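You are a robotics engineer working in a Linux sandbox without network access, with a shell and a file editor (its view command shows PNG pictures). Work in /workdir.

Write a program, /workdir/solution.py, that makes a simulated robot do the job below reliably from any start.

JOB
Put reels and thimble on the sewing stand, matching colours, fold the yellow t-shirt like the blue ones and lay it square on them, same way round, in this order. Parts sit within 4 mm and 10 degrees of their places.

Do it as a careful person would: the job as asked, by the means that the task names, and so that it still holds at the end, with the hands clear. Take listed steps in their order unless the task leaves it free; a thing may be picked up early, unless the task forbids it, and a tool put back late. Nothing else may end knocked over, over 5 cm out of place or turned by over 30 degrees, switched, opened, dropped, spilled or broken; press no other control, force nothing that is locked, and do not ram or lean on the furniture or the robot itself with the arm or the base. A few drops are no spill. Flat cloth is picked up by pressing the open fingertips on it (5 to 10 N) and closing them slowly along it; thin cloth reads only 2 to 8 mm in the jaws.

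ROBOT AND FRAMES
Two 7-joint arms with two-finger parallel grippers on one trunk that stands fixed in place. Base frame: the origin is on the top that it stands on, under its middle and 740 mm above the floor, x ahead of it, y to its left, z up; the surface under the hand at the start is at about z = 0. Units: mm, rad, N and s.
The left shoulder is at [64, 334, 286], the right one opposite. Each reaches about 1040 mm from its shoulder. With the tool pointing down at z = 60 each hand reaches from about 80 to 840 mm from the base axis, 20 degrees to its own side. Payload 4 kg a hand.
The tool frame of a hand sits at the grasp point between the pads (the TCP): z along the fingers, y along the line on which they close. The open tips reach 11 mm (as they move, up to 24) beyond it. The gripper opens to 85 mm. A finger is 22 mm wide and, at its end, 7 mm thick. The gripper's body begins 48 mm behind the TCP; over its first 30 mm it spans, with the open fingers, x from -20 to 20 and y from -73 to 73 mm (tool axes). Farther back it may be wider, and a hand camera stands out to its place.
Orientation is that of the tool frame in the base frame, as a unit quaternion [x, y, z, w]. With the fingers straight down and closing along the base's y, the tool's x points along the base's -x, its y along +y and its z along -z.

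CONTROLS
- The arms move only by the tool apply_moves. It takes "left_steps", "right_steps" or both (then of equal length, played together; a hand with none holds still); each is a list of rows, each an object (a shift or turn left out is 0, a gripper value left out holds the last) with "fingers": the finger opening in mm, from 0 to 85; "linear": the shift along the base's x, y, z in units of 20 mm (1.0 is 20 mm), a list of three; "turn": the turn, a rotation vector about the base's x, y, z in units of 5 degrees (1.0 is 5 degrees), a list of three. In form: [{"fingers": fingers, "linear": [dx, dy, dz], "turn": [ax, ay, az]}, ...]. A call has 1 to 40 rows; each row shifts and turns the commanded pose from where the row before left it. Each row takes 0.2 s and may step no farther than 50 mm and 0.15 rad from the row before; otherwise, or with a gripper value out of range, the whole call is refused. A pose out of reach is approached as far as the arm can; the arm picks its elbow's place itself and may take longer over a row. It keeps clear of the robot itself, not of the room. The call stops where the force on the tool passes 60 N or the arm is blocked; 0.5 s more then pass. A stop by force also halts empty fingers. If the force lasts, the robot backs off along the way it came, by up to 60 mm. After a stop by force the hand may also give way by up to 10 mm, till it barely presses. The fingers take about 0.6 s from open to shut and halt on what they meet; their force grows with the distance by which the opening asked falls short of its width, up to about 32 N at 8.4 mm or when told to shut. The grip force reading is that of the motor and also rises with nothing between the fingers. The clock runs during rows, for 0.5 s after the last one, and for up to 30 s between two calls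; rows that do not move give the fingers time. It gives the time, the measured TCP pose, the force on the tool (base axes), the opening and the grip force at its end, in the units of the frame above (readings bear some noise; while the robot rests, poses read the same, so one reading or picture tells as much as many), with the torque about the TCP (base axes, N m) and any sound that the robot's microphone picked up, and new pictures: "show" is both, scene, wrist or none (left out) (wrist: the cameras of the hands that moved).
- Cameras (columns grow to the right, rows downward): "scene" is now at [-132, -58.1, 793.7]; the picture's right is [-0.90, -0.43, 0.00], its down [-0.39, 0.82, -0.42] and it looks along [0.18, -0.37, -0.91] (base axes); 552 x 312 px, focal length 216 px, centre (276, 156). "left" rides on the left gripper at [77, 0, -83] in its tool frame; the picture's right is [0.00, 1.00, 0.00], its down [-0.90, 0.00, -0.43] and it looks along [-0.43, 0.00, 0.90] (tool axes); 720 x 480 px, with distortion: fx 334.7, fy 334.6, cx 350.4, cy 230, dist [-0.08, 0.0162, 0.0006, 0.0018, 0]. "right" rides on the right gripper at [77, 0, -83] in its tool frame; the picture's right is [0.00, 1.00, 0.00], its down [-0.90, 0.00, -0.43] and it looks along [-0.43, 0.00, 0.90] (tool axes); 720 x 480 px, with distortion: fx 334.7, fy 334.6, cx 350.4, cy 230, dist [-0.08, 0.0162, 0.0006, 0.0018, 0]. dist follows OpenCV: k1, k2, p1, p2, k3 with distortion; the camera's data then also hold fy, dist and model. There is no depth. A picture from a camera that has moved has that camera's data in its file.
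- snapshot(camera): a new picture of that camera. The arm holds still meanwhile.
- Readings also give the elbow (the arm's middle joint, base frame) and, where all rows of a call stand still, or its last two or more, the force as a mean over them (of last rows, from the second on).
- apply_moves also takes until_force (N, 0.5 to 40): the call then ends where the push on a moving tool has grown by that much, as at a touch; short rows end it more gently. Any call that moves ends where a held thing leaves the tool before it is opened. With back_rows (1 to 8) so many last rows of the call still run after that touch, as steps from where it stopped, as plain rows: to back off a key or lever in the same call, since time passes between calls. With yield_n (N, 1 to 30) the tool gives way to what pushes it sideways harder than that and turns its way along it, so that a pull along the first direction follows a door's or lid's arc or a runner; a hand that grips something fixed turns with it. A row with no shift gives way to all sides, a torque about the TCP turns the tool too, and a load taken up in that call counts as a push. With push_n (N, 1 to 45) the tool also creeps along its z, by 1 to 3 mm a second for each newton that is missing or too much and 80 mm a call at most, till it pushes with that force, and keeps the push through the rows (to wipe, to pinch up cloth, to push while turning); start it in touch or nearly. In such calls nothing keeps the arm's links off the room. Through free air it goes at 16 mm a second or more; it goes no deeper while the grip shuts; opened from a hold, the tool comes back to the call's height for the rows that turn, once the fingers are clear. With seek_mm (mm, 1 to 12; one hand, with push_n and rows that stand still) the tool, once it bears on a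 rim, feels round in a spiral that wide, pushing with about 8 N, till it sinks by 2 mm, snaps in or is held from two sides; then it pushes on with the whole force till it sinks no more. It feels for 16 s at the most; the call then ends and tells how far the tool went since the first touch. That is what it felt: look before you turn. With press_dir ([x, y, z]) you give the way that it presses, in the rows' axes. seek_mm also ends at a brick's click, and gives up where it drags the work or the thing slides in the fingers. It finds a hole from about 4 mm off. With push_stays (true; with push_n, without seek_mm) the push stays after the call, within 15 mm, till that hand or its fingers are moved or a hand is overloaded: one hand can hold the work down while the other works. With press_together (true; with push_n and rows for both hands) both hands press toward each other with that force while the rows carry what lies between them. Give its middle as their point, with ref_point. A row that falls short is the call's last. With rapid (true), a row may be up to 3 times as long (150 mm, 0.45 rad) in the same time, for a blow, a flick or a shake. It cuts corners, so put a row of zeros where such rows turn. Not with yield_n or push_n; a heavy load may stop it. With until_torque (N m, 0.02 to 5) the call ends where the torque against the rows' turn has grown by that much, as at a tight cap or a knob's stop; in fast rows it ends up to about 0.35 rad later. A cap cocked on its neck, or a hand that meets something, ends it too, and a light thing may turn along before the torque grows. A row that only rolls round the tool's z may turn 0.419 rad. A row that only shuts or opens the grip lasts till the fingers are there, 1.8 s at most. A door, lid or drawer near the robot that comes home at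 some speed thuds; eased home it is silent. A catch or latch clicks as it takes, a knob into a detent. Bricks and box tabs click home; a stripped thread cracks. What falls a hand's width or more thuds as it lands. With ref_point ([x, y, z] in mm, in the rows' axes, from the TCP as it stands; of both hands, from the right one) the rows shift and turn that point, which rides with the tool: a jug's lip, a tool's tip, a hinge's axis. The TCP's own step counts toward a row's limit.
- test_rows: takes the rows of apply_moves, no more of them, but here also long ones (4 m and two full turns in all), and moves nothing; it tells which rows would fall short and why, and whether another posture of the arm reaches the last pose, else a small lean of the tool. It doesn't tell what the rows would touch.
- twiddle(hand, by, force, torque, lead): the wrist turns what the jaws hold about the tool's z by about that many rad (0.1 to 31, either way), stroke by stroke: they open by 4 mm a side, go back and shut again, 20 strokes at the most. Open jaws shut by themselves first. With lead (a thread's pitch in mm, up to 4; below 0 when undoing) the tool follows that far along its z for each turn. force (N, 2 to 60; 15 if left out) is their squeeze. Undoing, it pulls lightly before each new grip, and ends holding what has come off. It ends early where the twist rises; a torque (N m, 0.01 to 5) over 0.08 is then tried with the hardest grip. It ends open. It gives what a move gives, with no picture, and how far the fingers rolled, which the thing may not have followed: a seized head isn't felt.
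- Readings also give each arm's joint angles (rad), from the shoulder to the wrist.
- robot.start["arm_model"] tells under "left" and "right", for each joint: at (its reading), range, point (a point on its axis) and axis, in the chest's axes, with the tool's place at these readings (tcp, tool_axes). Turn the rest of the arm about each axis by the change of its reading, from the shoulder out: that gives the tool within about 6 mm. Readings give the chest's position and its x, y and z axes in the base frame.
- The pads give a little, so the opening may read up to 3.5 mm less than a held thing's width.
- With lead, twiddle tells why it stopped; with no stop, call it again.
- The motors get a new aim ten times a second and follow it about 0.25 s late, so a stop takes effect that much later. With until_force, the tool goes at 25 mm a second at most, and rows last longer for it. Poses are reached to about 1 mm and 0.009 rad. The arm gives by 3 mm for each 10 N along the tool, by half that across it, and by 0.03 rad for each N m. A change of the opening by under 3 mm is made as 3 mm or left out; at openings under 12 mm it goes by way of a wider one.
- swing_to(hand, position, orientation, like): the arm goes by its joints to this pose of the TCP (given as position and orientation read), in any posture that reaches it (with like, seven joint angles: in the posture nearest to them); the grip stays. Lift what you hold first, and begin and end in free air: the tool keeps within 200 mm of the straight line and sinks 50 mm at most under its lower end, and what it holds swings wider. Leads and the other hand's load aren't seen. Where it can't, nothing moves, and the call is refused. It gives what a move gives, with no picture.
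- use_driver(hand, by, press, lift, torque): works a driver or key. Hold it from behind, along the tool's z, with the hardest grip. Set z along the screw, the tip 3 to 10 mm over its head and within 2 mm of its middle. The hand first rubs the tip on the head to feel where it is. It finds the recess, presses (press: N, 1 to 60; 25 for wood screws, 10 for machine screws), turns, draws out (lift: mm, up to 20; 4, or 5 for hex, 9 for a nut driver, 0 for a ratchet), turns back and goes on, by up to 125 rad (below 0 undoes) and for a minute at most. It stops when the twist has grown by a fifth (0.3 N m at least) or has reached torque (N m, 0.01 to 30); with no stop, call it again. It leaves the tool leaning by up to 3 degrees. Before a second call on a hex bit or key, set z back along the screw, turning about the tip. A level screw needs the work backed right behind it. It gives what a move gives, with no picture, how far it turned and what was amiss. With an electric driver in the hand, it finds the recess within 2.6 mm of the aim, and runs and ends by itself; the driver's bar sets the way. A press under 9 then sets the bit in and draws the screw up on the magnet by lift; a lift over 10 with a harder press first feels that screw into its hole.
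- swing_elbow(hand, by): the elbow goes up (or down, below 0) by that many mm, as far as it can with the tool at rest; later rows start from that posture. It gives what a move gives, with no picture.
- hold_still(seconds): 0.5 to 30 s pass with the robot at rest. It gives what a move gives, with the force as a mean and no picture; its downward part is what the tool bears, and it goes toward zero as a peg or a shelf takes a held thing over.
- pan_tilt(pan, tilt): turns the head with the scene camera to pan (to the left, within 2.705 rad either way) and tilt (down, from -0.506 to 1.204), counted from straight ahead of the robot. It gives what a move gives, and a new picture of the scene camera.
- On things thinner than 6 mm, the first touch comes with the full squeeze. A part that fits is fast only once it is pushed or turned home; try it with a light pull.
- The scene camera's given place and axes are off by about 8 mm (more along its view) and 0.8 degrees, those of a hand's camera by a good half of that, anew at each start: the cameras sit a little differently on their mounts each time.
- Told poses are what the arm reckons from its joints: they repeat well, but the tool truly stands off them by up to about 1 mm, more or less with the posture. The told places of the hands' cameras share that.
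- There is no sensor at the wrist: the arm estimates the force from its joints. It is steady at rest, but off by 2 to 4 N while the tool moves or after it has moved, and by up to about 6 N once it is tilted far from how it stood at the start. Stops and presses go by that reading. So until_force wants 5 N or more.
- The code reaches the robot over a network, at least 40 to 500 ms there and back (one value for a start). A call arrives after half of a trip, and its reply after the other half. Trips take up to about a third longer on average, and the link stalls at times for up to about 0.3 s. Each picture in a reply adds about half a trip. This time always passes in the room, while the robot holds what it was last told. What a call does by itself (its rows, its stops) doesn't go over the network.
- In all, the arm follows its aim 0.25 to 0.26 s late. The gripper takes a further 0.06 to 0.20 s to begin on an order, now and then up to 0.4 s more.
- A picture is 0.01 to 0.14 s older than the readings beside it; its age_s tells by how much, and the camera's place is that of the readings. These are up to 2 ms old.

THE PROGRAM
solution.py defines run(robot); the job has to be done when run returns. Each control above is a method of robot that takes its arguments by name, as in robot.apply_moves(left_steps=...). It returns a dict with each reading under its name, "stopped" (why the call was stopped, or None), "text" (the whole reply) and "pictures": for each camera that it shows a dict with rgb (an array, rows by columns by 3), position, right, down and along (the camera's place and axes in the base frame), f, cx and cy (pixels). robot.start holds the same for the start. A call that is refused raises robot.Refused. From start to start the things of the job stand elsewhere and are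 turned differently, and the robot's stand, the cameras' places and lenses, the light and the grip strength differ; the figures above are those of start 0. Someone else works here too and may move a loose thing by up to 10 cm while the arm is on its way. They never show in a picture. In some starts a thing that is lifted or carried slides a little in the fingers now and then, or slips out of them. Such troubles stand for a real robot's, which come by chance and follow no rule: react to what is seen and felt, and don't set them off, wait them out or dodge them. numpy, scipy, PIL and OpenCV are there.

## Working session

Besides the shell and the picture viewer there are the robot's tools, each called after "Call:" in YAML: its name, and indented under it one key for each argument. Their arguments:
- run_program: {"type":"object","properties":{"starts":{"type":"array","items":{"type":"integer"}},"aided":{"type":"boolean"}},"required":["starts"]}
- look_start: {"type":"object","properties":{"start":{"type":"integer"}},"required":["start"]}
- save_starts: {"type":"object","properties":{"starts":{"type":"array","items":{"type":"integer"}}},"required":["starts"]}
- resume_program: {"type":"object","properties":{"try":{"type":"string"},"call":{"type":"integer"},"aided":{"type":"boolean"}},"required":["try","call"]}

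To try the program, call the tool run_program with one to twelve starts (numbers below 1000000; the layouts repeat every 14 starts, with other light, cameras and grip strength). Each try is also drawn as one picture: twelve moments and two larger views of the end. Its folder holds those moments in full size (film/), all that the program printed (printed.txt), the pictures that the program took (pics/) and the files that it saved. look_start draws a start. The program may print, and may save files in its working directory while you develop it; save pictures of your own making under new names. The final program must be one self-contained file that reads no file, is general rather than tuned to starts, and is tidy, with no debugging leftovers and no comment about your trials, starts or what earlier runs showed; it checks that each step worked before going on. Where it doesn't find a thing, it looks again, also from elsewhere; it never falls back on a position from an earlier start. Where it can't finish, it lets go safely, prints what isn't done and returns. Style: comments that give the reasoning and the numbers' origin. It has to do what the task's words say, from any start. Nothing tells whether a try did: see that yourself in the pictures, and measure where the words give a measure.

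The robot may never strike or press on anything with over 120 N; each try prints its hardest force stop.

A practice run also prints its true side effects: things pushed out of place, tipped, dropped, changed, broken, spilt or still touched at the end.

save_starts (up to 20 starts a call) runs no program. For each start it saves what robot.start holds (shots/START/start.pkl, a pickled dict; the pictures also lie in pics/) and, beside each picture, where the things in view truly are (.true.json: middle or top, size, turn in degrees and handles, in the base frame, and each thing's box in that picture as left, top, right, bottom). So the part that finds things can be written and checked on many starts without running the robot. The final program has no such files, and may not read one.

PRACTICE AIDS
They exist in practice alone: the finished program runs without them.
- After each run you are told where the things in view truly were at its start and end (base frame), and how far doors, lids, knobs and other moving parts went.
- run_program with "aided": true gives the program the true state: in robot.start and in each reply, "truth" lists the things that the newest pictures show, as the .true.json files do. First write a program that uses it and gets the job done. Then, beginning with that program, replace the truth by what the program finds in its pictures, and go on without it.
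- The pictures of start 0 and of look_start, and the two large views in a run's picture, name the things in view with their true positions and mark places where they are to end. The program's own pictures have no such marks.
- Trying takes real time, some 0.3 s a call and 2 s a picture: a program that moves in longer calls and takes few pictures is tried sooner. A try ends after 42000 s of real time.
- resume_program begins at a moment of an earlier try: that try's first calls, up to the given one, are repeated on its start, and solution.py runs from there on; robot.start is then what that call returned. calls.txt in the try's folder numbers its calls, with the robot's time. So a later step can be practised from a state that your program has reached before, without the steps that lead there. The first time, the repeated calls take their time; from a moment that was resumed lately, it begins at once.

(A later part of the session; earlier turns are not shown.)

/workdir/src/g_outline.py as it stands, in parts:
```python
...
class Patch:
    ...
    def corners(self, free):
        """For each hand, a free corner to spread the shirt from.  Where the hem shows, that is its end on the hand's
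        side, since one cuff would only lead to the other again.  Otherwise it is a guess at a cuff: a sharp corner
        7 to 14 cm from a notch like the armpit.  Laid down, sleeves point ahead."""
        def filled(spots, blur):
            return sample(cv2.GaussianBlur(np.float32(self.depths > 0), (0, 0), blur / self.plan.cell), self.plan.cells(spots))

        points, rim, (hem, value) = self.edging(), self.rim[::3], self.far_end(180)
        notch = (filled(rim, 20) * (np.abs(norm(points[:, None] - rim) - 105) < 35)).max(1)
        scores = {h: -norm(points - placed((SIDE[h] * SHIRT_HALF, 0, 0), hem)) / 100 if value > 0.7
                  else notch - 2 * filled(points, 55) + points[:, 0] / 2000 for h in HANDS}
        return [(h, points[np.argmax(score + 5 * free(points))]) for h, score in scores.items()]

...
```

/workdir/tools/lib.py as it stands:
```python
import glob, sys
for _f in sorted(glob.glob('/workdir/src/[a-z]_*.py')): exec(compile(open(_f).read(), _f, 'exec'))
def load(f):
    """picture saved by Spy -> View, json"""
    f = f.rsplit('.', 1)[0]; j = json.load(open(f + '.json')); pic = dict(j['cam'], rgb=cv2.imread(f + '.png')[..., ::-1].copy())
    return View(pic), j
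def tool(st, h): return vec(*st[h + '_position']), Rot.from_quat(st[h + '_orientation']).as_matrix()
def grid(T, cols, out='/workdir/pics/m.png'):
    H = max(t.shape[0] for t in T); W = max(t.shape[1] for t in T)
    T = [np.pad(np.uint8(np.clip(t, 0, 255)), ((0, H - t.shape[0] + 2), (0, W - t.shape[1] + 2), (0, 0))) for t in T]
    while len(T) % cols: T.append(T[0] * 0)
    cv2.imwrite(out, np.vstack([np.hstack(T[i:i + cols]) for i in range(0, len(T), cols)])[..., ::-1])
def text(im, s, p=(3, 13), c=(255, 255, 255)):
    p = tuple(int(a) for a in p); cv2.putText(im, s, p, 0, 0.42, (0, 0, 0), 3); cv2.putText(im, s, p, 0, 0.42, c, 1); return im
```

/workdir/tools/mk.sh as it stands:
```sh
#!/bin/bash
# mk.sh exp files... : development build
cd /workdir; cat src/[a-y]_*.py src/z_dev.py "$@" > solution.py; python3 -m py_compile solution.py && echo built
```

```bash
cd /workdir; cat src/f_parts.py; (time python3 tools/drys.py 0:0 7:0 > /tmp/s1.txt 2>&1 & python3 tools/drys.py 10:0 8:0 > /tmp/s2.txt 2>&1; wait) 2>&1 | tail -4; cut -c1-200 /tmp/s1.txt /tmp/s2.txt | tail -30
```

```text
# ---------------------------------------------------------------- reels and thimble

LEANS = (0, -0.2, 0.2, -0.35, 0.4, 0.55, 0.7)   # close to its own foot an arm can only come in leaning
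# A quarter turn that starts at this lean keeps both camera and wrist 30 mm over the top.
TIPPING_LEAN = -0.6
CARRY = POST_TOP + 22               # height of a carried part's foot; it may slide 20 mm in the fingers


def grip_reach(height, lean):
    """How far beyond the TCP a part's middle sits when the 22 mm wide fingertips stay 2.5 mm over its foot."""
    return finger_reach(25) - (height / 2 - 2.5 - 11 * np.sin(abs(lean))) / np.cos(lean)


def best_yaw(body, hand, centre, lean, reach, fingers):
    """The cost of the easiest way round to hold a round part at a place, and that grip."""
    keys = [Key(centre, leaning(yaw, lean), fingers, EXACT, reach) for yaw in YAWS]
    return cheapest((grip_cost(body, hand, key), key) for key in keys)


def held_pose(view, R, part):
    """Where a part sits in the fingers, which let it slide and swing only in their own plane."""
    def poses(trials):
        return (part.centre + trials[:, :1] * R[:, 0] + trials[:, 1:2] * R[:, 2],
                Rot.from_rotvec(trials[:, 2:] * R[:, 1]).apply(part.axis))

    def score(trials):
        doubt = 0.012 if part.name == "thimble" else 0.002  # the gleam on brass has edges of its own
        return (edge_strength(view, part_edges(view, part.name, *poses(trials), 0.9), True)
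                - doubt * np.minimum(norm(trials * (1, 1, 30)), 12))

    trials = combinations(np.arange(-8, 8.1, 0.7), np.arange(-4, 18.1, 0.7), np.arange(-0.36, 0.37, 0.06))
    best = climb(score, trials[score(trials).argmax()], (1, 1, 0.07))[0]
    return Part(part.name, *(a[0] for a in poses(best[None])))


class Sewing:
    """Puts each reel on the pin of its colour, then the thimble on the post."""

    def __init__(self, scene, views):
        self.scene, self.body, self.table = scene, scene.body, scene.table
        self.stand = find_stand(views, self.table)
        self.glimpsed = [p.centre for p in upright_parts(views, self.table)]
        self.parts, self.lost = {}, {}
        self.hand = self.origin = self.width = None

    # ---- knowing where things are

    def name_parts(self):
        """The survey shows the reels from above and to 1 cm; their threads need a closer look from aside."""
        def off_stand(point):
            return norm(at(point - self.stand.middle)) > STAND_RADIUS + 8

        while self.glimpsed:
            spot = self.glimpsed.pop()
            if off_stand(spot) and all(norm(p.centre - spot) > 18 for p in self.parts.values()):
                found = upright_parts([self.scene.look_at(spot, 0.5, 290)], self.table, spot)
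                self.parts.update((p.name, p) for p in found if p.name != "reel" and off_stand(p.centre))

    def note_room(self, wanted=None):
        things = [(*p.centre[:2], size(p.name)[0] / 2, size(p.name)[1]) for p in self.parts.values() if p.name != wanted]
        things += [(*seat[:2], REEL_RADIUS, DECK + REEL_HEIGHT) for seat in self.stand.seats.values()]
        things += [(*self.stand.middle[:2], r, z) for r, z in ((STAND_RADIUS, DECK), (THIMBLE_RADIUS, POST_TOP + 5))]
        self.body.room.things["sewing"] = things

    def goal(self, name):
        """The middle of a part in its place; the thimble hangs on the post 6 mm under the post's top."""
        if name == "thimble":
            return at(self.stand.middle, POST_TOP - 6)
        return self.stand.seats[name] + REEL_HEIGHT / 2 * UP

    def missing(self, variant):
        """Finds the stand anew and gives the parts that are not in their places on it."""
        self.stand = self.stand or find_stand(self.scene.survey(variant), self.table)
        if self.stand:
            view = self.scene.look_at(self.stand.middle, 0.22, 260)
            self.stand = find_stand([view], self.table, self.stand.middle) or stand_again(view, self.stand)
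        if not self.stand:
            raise Trouble("the stand is not to be seen")
        self.note_room()
        names = []
        for name in (*THREADS, "thimble"):
            part = part_again(view, Part(name, self.goal(name), UP))
            top, kind = (ring(6, 9), YELLOW) if name == "thimble" else (ring(9, REEL_HEIGHT / 2), WOOD | BROWN)
            if not part or norm(part.centre - self.goal(name)) > 4 or share([view], part.centre + top, kind) < 0.7:
                names.append(name)
        return names

    def search(self, name, variant):
        """Finds a part anew in whatever pose it lies: about where it was lost, else anywhere on the top."""
        def spots():
            if name in self.lost:
                yield self.lost.pop(name)
            yield from peaks(*likely_poses(self.scene.survey(variant), self.table, self.stand, name), 0.12, 150)[:3]

        for spot in spots():
            for _ in range(2):  # far off the middle of the pictures the pose is too rough
                views = [self.scene.look_at(at(spot, 15), 0.5, 280)]
                views.append(self.scene.look_at(at(spot, 15), 0.5, 280, bearing(views[0].eye - spot[:3]) + vec(2, -2)))
                part = stray_part(views, self.table, self.stand, name, spot)
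                if not part or norm(part.centre[:2] - spot[:2]) < 90:
                    break
                spot = part.centre
            if part:
                return self.way_round(part) if name == "thimble" else part
        raise Trouble(f"the {name} part is not to be seen")

    def way_round(self, thimble):
        """Points the thimble's axis to its dome: the other end shows its dark inside."""
        def light(end):
            spot = thimble.centre + THIMBLE_HEIGHT / 2 * end
            view = self.scene.look_at(spot, 0.2, 200) if end[2] > 0.7 else self.scene.look_at(spot, 0.75, 220, [bearing(end)])
            disc = spot + np.vstack([ring(2), ring(5)]) @ facing(view, spot, end)
            return np.median(sample(view.colour, view.project(disc))[:, 2])

        # From above, the dome is at least as bright as the top, and the inside half as bright at most.
        other = np.log(0.7) if thimble.axis[2] > 0.7 else light(-thimble.axis)
        return thimble._replace(axis=thimble.axis * np.sign(light(thimble.axis) - other))

    # ---- handling

    def holding(self):
        return abs(self.body.opening(self.hand) + 2 - self.width) < 4  # the pads give by about 2 mm

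    def pick(self, part, take):
        """Takes a part up after a last look from just above; gives it as it sits in the tool frame."""
        body, hand = self.body, self.hand
        view = self.scene.look_from(hand, take._replace(p=take.p + 70 * UP), take._replace(p=take.p + 45 * UP))
        seen = part_again(view, part)
        if not seen or (part.name in THREADS and thread_colour(view, seen) not in (None, part.name)):
            raise Trouble(f"the {part.name} part is not where it was")
        way = seen.centre - body.position(hand, take.reach)
        body.shift({hand: at(way)})
        body.shift({hand: way[2] * UP}, step=5, until_force=10)
        self.width, R = extent(part, take.R[:, 1]), body.axes(hand)
        if norm(body.position(hand, take.reach) - seen.centre) > 5:
            raise Trouble("the fingers met something on their way down")
        body.grip([hand], self.width - 10)
        if not self.holding():
            raise Trouble(f"the {part.name} part is not in the fingers")
        held = Part(part.name, (seen.centre - body.position(hand)) @ R * (1, 0, 1), part.axis @ R)
        self.origin = Key(body.position(hand), R, take.fingers, EXACT)
        body.shift({hand: (CARRY + extent(part, UP) / 2 - seen.centre[2]) * UP}, step=30)
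        return held

    def set_down(self, put):
        body, hand = self.body, self.hand
        over = put._replace(fingers=None)
        body.travel(hand, over._replace(p=put.p + CARRY * UP), over._replace(p=put.p + 22 * UP))
        body.shift({hand: (put.p - body.position(hand, put.reach))[2] * UP}, step=4, until_force=7)
        self.let_go(put.fingers)

    def let_go(self, opening):
        body, hand = self.body, self.hand
        body.grip([hand], *np.minimum((body.opening(hand) + 5, opening), 85))
        self.origin = None
        body.shift({hand: max(140 - body.position(hand)[2], 1) * UP}, step=25)

    def tip(self, part):
        """Turns a fallen part toward upright by a quarter; from a cramped place it is only moved into the open."""
        body, plans = self.body, []
        for hand in HANDS:
            for quarter, yaw in enumerate(bearing(part.axis) + YAWS[::4]):
                turns = part.axis[2] < -0.7 or quarter == 0 or (quarter == 2 and part.name in THREADS)
                for lean in LEANS + (TIPPING_LEAN,) * int(turns):
                    R = leaning(yaw, lean)
                    take = Key(part.centre, R, extent(part, R[:, 1]) + 14, EXACT, grip_reach(extent(part, UP), lean))
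                    plans.append((grip_cost(body, hand, take) + (lean != TIPPING_LEAN) * (1 + abs(lean)), hand, lean, quarter, take))
        _, self.hand, lean, quarter, take = cheapest(plans)
        spot = self.scene.open_spot(self.hand, part.centre)
        if lean == TIPPING_LEAN:
            height = sum(size(part.name)) - extent(part, UP)
            take = take._replace(reach=max(take.reach, grip_reach(height, lean + np.pi / 2)))
            put = best_yaw(body, self.hand, at(spot, height / 2), lean + np.pi / 2, take.reach, take.fingers)[1]
        else:
            put = best_yaw(body, self.hand, at(spot, extent(part, UP) / 2), TIPPING_LEAN, take.reach, take.fingers)[1]
            put = put._replace(R=leaning(bearing(put.R[:, 0]) + quarter * np.pi / 2, lean))
        body.make_way(self.hand, [take, put])
        self.pick(part, take)
        self.set_down(put)

    def seat(self, part):
        """Takes an upright part to its place."""
        body, (width, height), plans = self.body, size(part.name), []
        for lean in LEANS:
            for hand in sorted(HANDS, key=lambda h: norm(body.arm[h].shoulder - self.stand.middle)):
                if not plans or cheapest(plans)[0] > 0.25 + 3 * lean ** 2:
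                    cost, take = best_yaw(body, hand, part.centre, lean, grip_reach(height, lean), width + 22)
                    more, put = best_yaw(body, hand, self.goal(part.name), lean, take.reach, width + 12)
                    plans.append((cost + more + 3 * lean ** 2, hand, take, put))
        _, self.hand, take, put = cheapest(plans)
        body.make_way(self.hand, [take, put])
        held = self.pick(part, take)
        body.travel(self.hand, put._replace(p=at(put.p, CARRY + height / 2), fingers=None))
        for _ in range(4):
            held, home = self.insert(held)
            if home:
                return self.let_go(put.fingers)
            body.shift({self.hand: 15 * UP})
        raise Trouble(f"the {part.name} part does not go onto its place")

    def insert(self, held):
        """One go from just over the place.  Part and stand are measured in one picture, so its errors cancel."""
        body, hand, name = self.body, self.hand, held.name
        view, tcp, R = self.scene.eyes.look(hand), body.position(hand), body.axes(hand)
        (width, height), top = size(name), POST_TOP if name == "thimble" else PIN_TOP
        part = held_pose(view, R, Part(name, tcp + R @ held.centre, R @ held.axis))
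        held = Part(name, (part.centre - tcp) @ R, part.axis @ R)
        if not self.holding() or (name in THREADS and thread_colour(view, part) not in (None, name)):
            raise Trouble(f"the fingers do not hold the {name} part")
        view.cover(part.centre + np.vstack([ring(width / 2 + 1, z) for z in (-height / 2, height)]))
        stand = stand_again(view, self.stand)
        if not stand:
            raise Trouble("the stand is not where it was")
        self.stand, depth = stand, top + height / 2 - self.goal(name)[2]

        def way():
            return self.goal(name) - body.position(hand) - body.axes(hand) @ held.centre

        R = Rot.from_rotvec(np.cross(part.axis, UP)).as_matrix() @ R
        body.move({hand: Key(self.goal(name) + (depth + 5) * UP - R @ held.centre, R, None, EXACT)}, step=15)
        body.shift({hand: at(way())})
        body.shift({hand: (way()[2] - 1) * UP}, step=4, until_force=7)
        log('   DOWN', way())
        if -way()[2] > depth / 2 and self.holding():
            body.play({hand: [{}] * 2}, push_n=9, seek_mm=4, press_dir=[0, 0, -1])
            log('   SEEK', way())
        return held, -way()[2] < depth / 2  # from half way on it can only slide home

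    def fetch(self, name, variant):
        """One step for a part: onto the stand if it is upright, else toward upright.  Tells whether it is on."""
        self.note_room(name)
        part = self.parts.pop(name, None) or self.search(name, variant)
        if part.axis[2] > 0.7 and norm(part.centre - self.goal(name)) < 4:
            return True
        try:
            (self.seat if part.axis[2] > 0.7 else self.tip)(part)
        except Trouble:
            if self.origin and self.holding():
                self.body.unjam()
                self.set_down(self.origin)
            else:
                self.let_go(self.body.opening(self.hand) + 5)
            raise
        finally:
            self.lost[name] = self.body.position(self.hand)
        return part.axis[2] > 0.7

    def run(self, doubt=False):
        """Gives the parts that are not in their places at the end.  In doubt, it first looks which are."""
        names, doubt, checked = [*THREADS, "thimble"], doubt or not self.stand, False
        tries = dict.fromkeys(names, 0)
        for step in range(24):
            try:
                self.body.unjam()
                if doubt:
                    names, doubt, checked = self.missing(step), False, True
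                self.name_parts()
                name = next((name for name in names if tries[name] < 7), None)
                if not name and checked:
                    break
                doubt, checked = not name, False
                if name:
                    tries[name] += 1
                    if self.fetch(name, tries[name]):
                        names.remove(name)
            except Trouble as trouble:
                log('   TROUBLE', trouble)
                doubt = True
        return names

real	0m33.928s
user	0m33.347s
sys	0m0.041s
0:0 [] 90 cpu 16 [] 0
7:0 [] 84 cpu 17 [] 0
10:0 [] 115 cpu 16 [] 0  ROOM -0 l4@-24,15,544  ROOM -0 l4@-24,15,544  ROOM -10 l4@-27,-1,516  ROOM -10 l4@-27,-1,516  ROOM -5 l4@-25,8,532
8:0 [] 83 cpu 14 [] 0
```

```bash
cd /workdir; cat tools/drys.py; ls tools; grep -n "ROOM" -B12 -A6 tools/dry*.py | head -120 | cut -c1-260
```

```text
"""dry run of the sewing moves; args layout:seed (seed 0 = no shift)"""
exec(open('/workdir/tools/lib.py').read()); exec(open('/workdir/tools/fake.py').read())
W = pickle.load(open('/workdir/tools/worlds.pkl', 'rb'))
TR = []
log = (lambda *a: (TR.append(str(a[1])) if 'TROUBLE' in a[0] else None))
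class V:
    cover = lambda *a: None
part_again = lambda v, p: p; held_pose = lambda v, R, p: p; stand_again = lambda v, s: s; thread_colour = lambda v, p: p.name
def truths(s):
    for d in sorted(glob.glob('/workdir/runs/02[234]_start*')):
        if int(d.split('start')[1]) % 14 == s:
            fs = sorted(glob.glob(d + '/v*survey.json'))
            if fs:
                t = json.load(open(fs[min(3, len(fs) - 1)]))['truth']
                if sum('reel' in k or 'thimble' in k or 'stand' in k for k in t) == 6: return t
for arg in sys.argv[1:]:
    s, v = map(int, arg.split(':')); w = W[s]; f = Fake(s); t0 = time.time(); rng = np.random.default_rng(v); T = truths(s); TR.clear()
    if T is None: print(arg, 'no truth'); continue
    rp = f.reply; f.reply = lambda text='': dict(rp(text), pictures={h: None for h in HANDS}); f.snapshot = lambda **k: f.reply()
    sc = Scene.__new__(Scene); b = sc.body = Body(f); sc.eyes = Eyes.__new__(Eyes); sc.eyes.view = lambda *a: V(); sc.eyes.body = b
    sc.table = tb = Table.__new__(Table); tb.edges, tb.walls, tb.middle = w['edges'], w['walls'], at(w['edges'].mean(0))
    b.room.low, b.room.high = tb.walls; b.room.things = {k: x for k, x in w['things'].items()}
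    sc.survey(); f.t = 0; f.bad = []
    if os.environ.get('LOG'):
        cl = b.call
        def call(c, **k):
            r = cl(c, **k); who = [x.name for x in traceback.extract_stack() if x.name not in ('call', 'play', 'move', 'shift', 'grip', 'travel', 'raise_elbow')][-1]
            print(c[:5], who, len(k.get('left_steps', k.get('right_steps', []))), round(f.t), *[f'{np.int_(b.position(h)).tolist()} {np.round(b.joints(h), 1).tolist()}'.replace(', ', ',') for h in HANDS], r['text'][6:].replace('\n', ' ')); return r
        b.call = call
    S = Sewing.__new__(Sewing); S.scene, S.body, S.table = sc, b, tb; S.glimpsed = []; S.lost = {}; S.hand = S.origin = S.width = None
    c = vec(*T['sewing stand']['centre']); S.stand = Stand(at(c, DECK), dict(zip(THREADS, placed(SEATS, (c[0], c[1], rng.uniform(0, 6.28))))))
    S.parts = {}
    if arg == '5:0': S.stand = Stand(at(c, DECK), dict(zip(THREADS, [vec(11,-155,16), vec(96,-162,16), vec(58,-115,16), vec(50,-201,16)])))
    for n in (*THREADS, 'thimble'):
        p = at(vec(*T['brass thimble' if n == 'thimble' else n + ' thread reel']['centre']), size(n)[1] / 2)
        for _ in range(50 if v else 0):
            q = p + rng.uniform(0, 100) * toward(rng.uniform(0, 6.28))
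            if b.room.gap(q) > 35 and tb.inside(q) > 20 and all(norm(at(q - o.centre)) > 50 for o in S.parts.values()): p = q; break
        S.parts[n] = Part(n, p, UP)
    b.room.things.pop('stand'); f.room = b.room
    orig = dict(S.parts); done = []
    S.holding = lambda: True
    def search(n, k): sc.look_at(at(orig[n].centre, 15), .5, 280); return orig[n]
    S.search = search
    seat = S.seat; S.seat = lambda p: (seat(p), done.append(p.name))
    S.missing = lambda k: (sc.look_at(S.stand.middle, .22, 260), [n for n in orig if n not in done])[1]
    left = S.run()
    print(arg, left, round(f.t), 'cpu', round(time.time() - t0), TR[:4], len(TR), *f.bad, flush=True)
at.sh
before.py
bias.py
cmatch.py
collars.py
crop.py
cset.py
dry.py
dryc.py
drys.py
ends.py
fake.py
final.sh
halved.py
hems.py
lib.py
mfix.py
mk.sh
mont.py
moved.py
ortho.py
pairs.py
pcache.py
peek.py
pinches.py
plib.py
ptest.py
seq.py
speed.py
spreads.py
st.sh
sub.py
tr.py
trails.py
troubles.py
wdraw.py
world.py
worlds.pkl
```

```bash
cd /workdir; cat tools/fake.py | cut -c1-300; cat tools/lib.py | head -20 | cut -c1-300; LOG=1 python3 tools/drys.py 10:0 | grep -n "ROOM" -B2 | cut -c1-250 | head -30
```

```text
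"""Offline kinematic stand-in for the robot (min-norm IK with clamping); exec after the src files."""
class Fake:
    class Refused(Exception): pass
    def __init__(s, start, verbose=True):
        s.start = pickle.load(open(f'/workdir/shots/{start}/start.pkl', 'rb')); s.verbose = verbose
        th = {}
        for c in ('scene', 'left', 'right'):
            for t in json.load(open(f'/workdir/shots/{start}/pics/000_{c}.true.json'))['things']: th[(t['name'], t['centre'][2])] = t
        s.start['truth'] = list(th.values())
        s.arm = {h: Arm(h, s.start['arm_model'][h], vec(*s.start['chest position'])) for h in HANDS}
        s.q = {h: vec(*s.start[h + '_joint angles']) for h in HANDS}; s.w = {h: 85. for h in HANDS}; s.t = 0; s.bad = []; s.room = None
    def reply(s, text=''):
        r = dict(stopped=None, text='time_s' + text, time_s=s.t, pictures={})
        for h in HANDS:
            p, R, _ = s.arm[h].pose(s.q[h])
            r.update({h + '_position': p.tolist(), h + '_orientation': Rot.from_matrix(R).as_quat().tolist(), h + '_joint angles': s.q[h].tolist(),
                      h + '_grip_width': max(s.w[h], 3.), h + '_ft_force': [0, 0, 0]})
        return r
    def track(s, h, p, R):
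        a = s.arm[h]; q = s.q[h].copy(); P = np.vstack([np.zeros(7), 1e-5 * np.eye(7)])
        for _ in range(12):
            t, M, _b = a.poses(q + P)
            e = np.hstack([(p - t) / 1000, Rot.from_matrix(R @ M.transpose(0, 2, 1)).as_rotvec() * 0.5])
            if norm(e[0]) < 1e-4: break
            J = -(e[1:] - e[0]).T / 1e-5
            d = J.T @ np.linalg.solve(J @ J.T + 1e-4 * np.eye(6), e[0])
            lock = (q + d > a.limits[:, 1]) & (q >= a.limits[:, 1]) | (q + d < a.limits[:, 0]) & (q <= a.limits[:, 0])
            J[:, lock] = 0; d = J.T @ np.linalg.solve(J @ J.T + 1e-4 * np.eye(6), e[0])
            q = np.clip(q + np.clip(d, -.3, .3), *a.limits.T)
        dq = np.abs(q - s.q[h]).max(); s.q[h] = q
        return norm(e[0, :3]) * 1000, norm(e[0, 3:]) * 2, dq
    def apply_moves(s, left_steps=None, right_steps=None, **kw):
        rows = {h: r for h, r in zip(HANDS, (left_steps, right_steps)) if r}
        cmd = {h: s.arm[h].pose(s.q[h])[:2] for h in rows}; text = ''; gap = 1e9; wgap = 1e9; jump = 0
        for i in range(len(next(iter(rows.values())))):
            dt = 0.2
            for h, r in rows.items():
                d = vec(*r[i].get('linear', (0, 0, 0))) * 20; w = np.radians(vec(*r[i].get('turn', (0, 0, 0))) * 5); k = 3 if kw.get('rapid') else 1
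                assert norm(d) <= 50 * k and norm(w) <= .15 * k and len(r) <= 40
                s.w[h] = r[i].get('fingers', s.w[h])
                cmd[h] = cmd[h][0] + d, Rot.from_rotvec(w).as_matrix() @ cmd[h][1]
                ep, er, dq = s.track(h, *cmd[h]); dt = max(dt, dq / 0.8); jump = max(jump, dq)
                if (ep > 3 or er > .03) and 'SHORT' not in text: text += f'\nSHORT {h} row {i} {ep:.0f}mm {er:.2f}rad q={np.round(s.q[h], 2).tolist()}'
            s.t += dt
            B = [s.arm[h].pose(s.q[h])[2] for h in HANDS]; rad = s.arm['left'].radius
            G = norm(B[0][:, None] - B[1]) - rad[:, None] - rad
            if G.min() < gap: gap = G.min(); gw = '%d/%d' % np.unravel_index(G.argmin(), G.shape)
            for h, b in zip(HANDS, B) if s.room else ():
                G = (np.minimum(s.room.gap(b), b[:, 2]) - rad)[1:-2]
                if G.min() < wgap: wgap = G.min(); ww = f'{h[0]}{G.argmin() + 1}@' + ','.join(str(int(a)) for a in b[G.argmin() + 1])
        if gap < 20: text += f'\nARMS {gap:.0f} {gw}'
        if wgap < 0: text += f'\nROOM {wgap:.0f} {ww}'
        if jump > .6: text += f'\nJUMP {jump:.1f}'
        if text: s.bad.append(text.replace('\n', ' '))
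        s.t += .6; r = s.reply(text)
        if 'until_force' in kw: r['stopped'] = 'the force on the tool changed by as much as was asked'
        return r
    def hold_still(s, **k): return s.reply()
    def pan_tilt(s, **k): return s.reply()
    def snapshot(s, **k): return dict(stopped=None, text='taken', pictures={})
    def swing_elbow(s, hand, by):
        p, R, _ = s.arm[hand].pose(s.q[hand]); s.q[hand] = s.arm[hand].elbow_up(p, R); s.track(hand, p, R); s.t += 1.5; return s.reply()
    def swing_to(s, hand, position, orientation, like):
        s.q[hand] = vec(*like); s.track(hand, vec(*position), Rot.from_quat(orientation).as_matrix()); s.t += 5; return s.reply()
import glob, sys
for _f in sorted(glob.glob('/workdir/src/[a-z]_*.py')): exec(compile(open(_f).read(), _f, 'exec'))
def load(f):
    """picture saved by Spy -> View, json"""
    f = f.rsplit('.', 1)[0]; j = json.load(open(f + '.json')); pic = dict(j['cam'], rgb=cv2.imread(f + '.png')[..., ::-1].copy())
    return View(pic), j
def tool(st, h): return vec(*st[h + '_position']), Rot.from_quat(st[h + '_orientation']).as_matrix()
def grid(T, cols, out='/workdir/pics/m.png'):
    H = max(t.shape[0] for t in T); W = max(t.shape[1] for t in T)
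    T = [np.pad(np.uint8(np.clip(t, 0, 255)), ((0, H - t.shape[0] + 2), (0, W - t.shape[1] + 2), (0, 0))) for t in T]
    while len(T) % cols: T.append(T[0] * 0)
    cv2.imwrite(out, np.vstack([np.hstack(T[i:i + cols]) for i in range(0, len(T), cols)])[..., ::-1])
def text(im, s, p=(3, 13), c=(255, 255, 255)):
    p = tuple(int(a) for a in p); cv2.putText(im, s, p, 0, 0.42, (0, 0, 0), 3); cv2.putText(im, s, p, 0, 0.42, c, 1); return im
51-apply seat 12 82 [-32,-132,109] [1.9,0.6,0.3,1.7,-0.2,0.8,-0.0] [507,-374,379] [0.1,0.3,0.3,1.2,-0.1,1.6,0.1] 
52-snaps look 0 82 [-32,-132,109] [1.9,0.6,0.3,1.7,-0.2,0.8,-0.0] [507,-374,379] [0.1,0.3,0.3,1.2,-0.1,1.6,0.1] 
53:apply insert 2 83 [-32,-132,83] [1.9,0.6,0.2,1.7,-0.2,0.8,0.0] [507,-374,379] [0.1,0.3,0.3,1.2,-0.1,1.6,0.1]  ROOM -0 l4@-24,15,544
54:apply insert 1 84 [-32,-132,83] [1.9,0.6,0.2,1.7,-0.2,0.8,0.0] [507,-374,379] [0.1,0.3,0.3,1.2,-0.1,1.6,0.1]  ROOM -0 l4@-24,15,544
55:apply insert 11 87 [-32,-132,40] [1.9,0.7,0.2,1.8,-0.3,0.7,0.0] [507,-374,379] [0.1,0.3,0.3,1.2,-0.1,1.6,0.1]  ROOM -10 l4@-27,-1,516
56:apply let_go 2 88 [-32,-132,40] [1.9,0.7,0.2,1.8,-0.3,0.7,0.0] [507,-374,379] [0.1,0.3,0.3,1.2,-0.1,1.6,0.1]  ROOM -10 l4@-27,-1,516
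57:apply let_go 4 89 [-32,-132,139] [1.9,0.6,0.3,1.7,-0.2,0.9,-0.0] [507,-374,379] [0.1,0.3,0.3,1.2,-0.1,1.6,0.1]  ROOM -5 l4@-25,8,532
--
71-apply make_way 15 109 [489,197,379] [0.8,0.4,0.9,1.2,-0.3,1.6,0.3] [507,-374,379] [0.1,0.3,0.3,1.2,-0.1,1.6,0.1] 
72-apply look_from 25 115 [489,197,379] [0.8,0.4,0.9,1.2,-0.3,1.6,0.3] [-98,-160,164] [2.1,0.3,-0.6,2.1,0.4,1.1,-3.0] 
73:10:0 [] 115 cpu 17 [] 0  ROOM -0 l4@-24,15,544  ROOM -0 l4@-24,15,544  ROOM -10 l4@-27,-1,516  ROOM -10 l4@-27,-1,516  ROOM -5 l4@-25,8,532
```

```bash
cd /workdir; sed -i 's|hem)) / 100 if value > 0.7|hem)) / 100 if value > 0.5|' src/g_outline.py; grep -n "if value > 0.5$" src/g_outline.py; cp -r src old/src_030; tools/mk.sh exp/c8.py; echo "SECONDS = 11000" >> solution.py; tail -3 solution.py
```

```text
116:        scores = {h: -norm(points - placed((SIDE[h] * SHIRT_HALF, 0, 0), hem)) / 100 if value > 0.5
built
    finally: print(round(SPY.t), round(time.time() - T0), *out)
SECONDS = 15000
SECONDS = 11000
```

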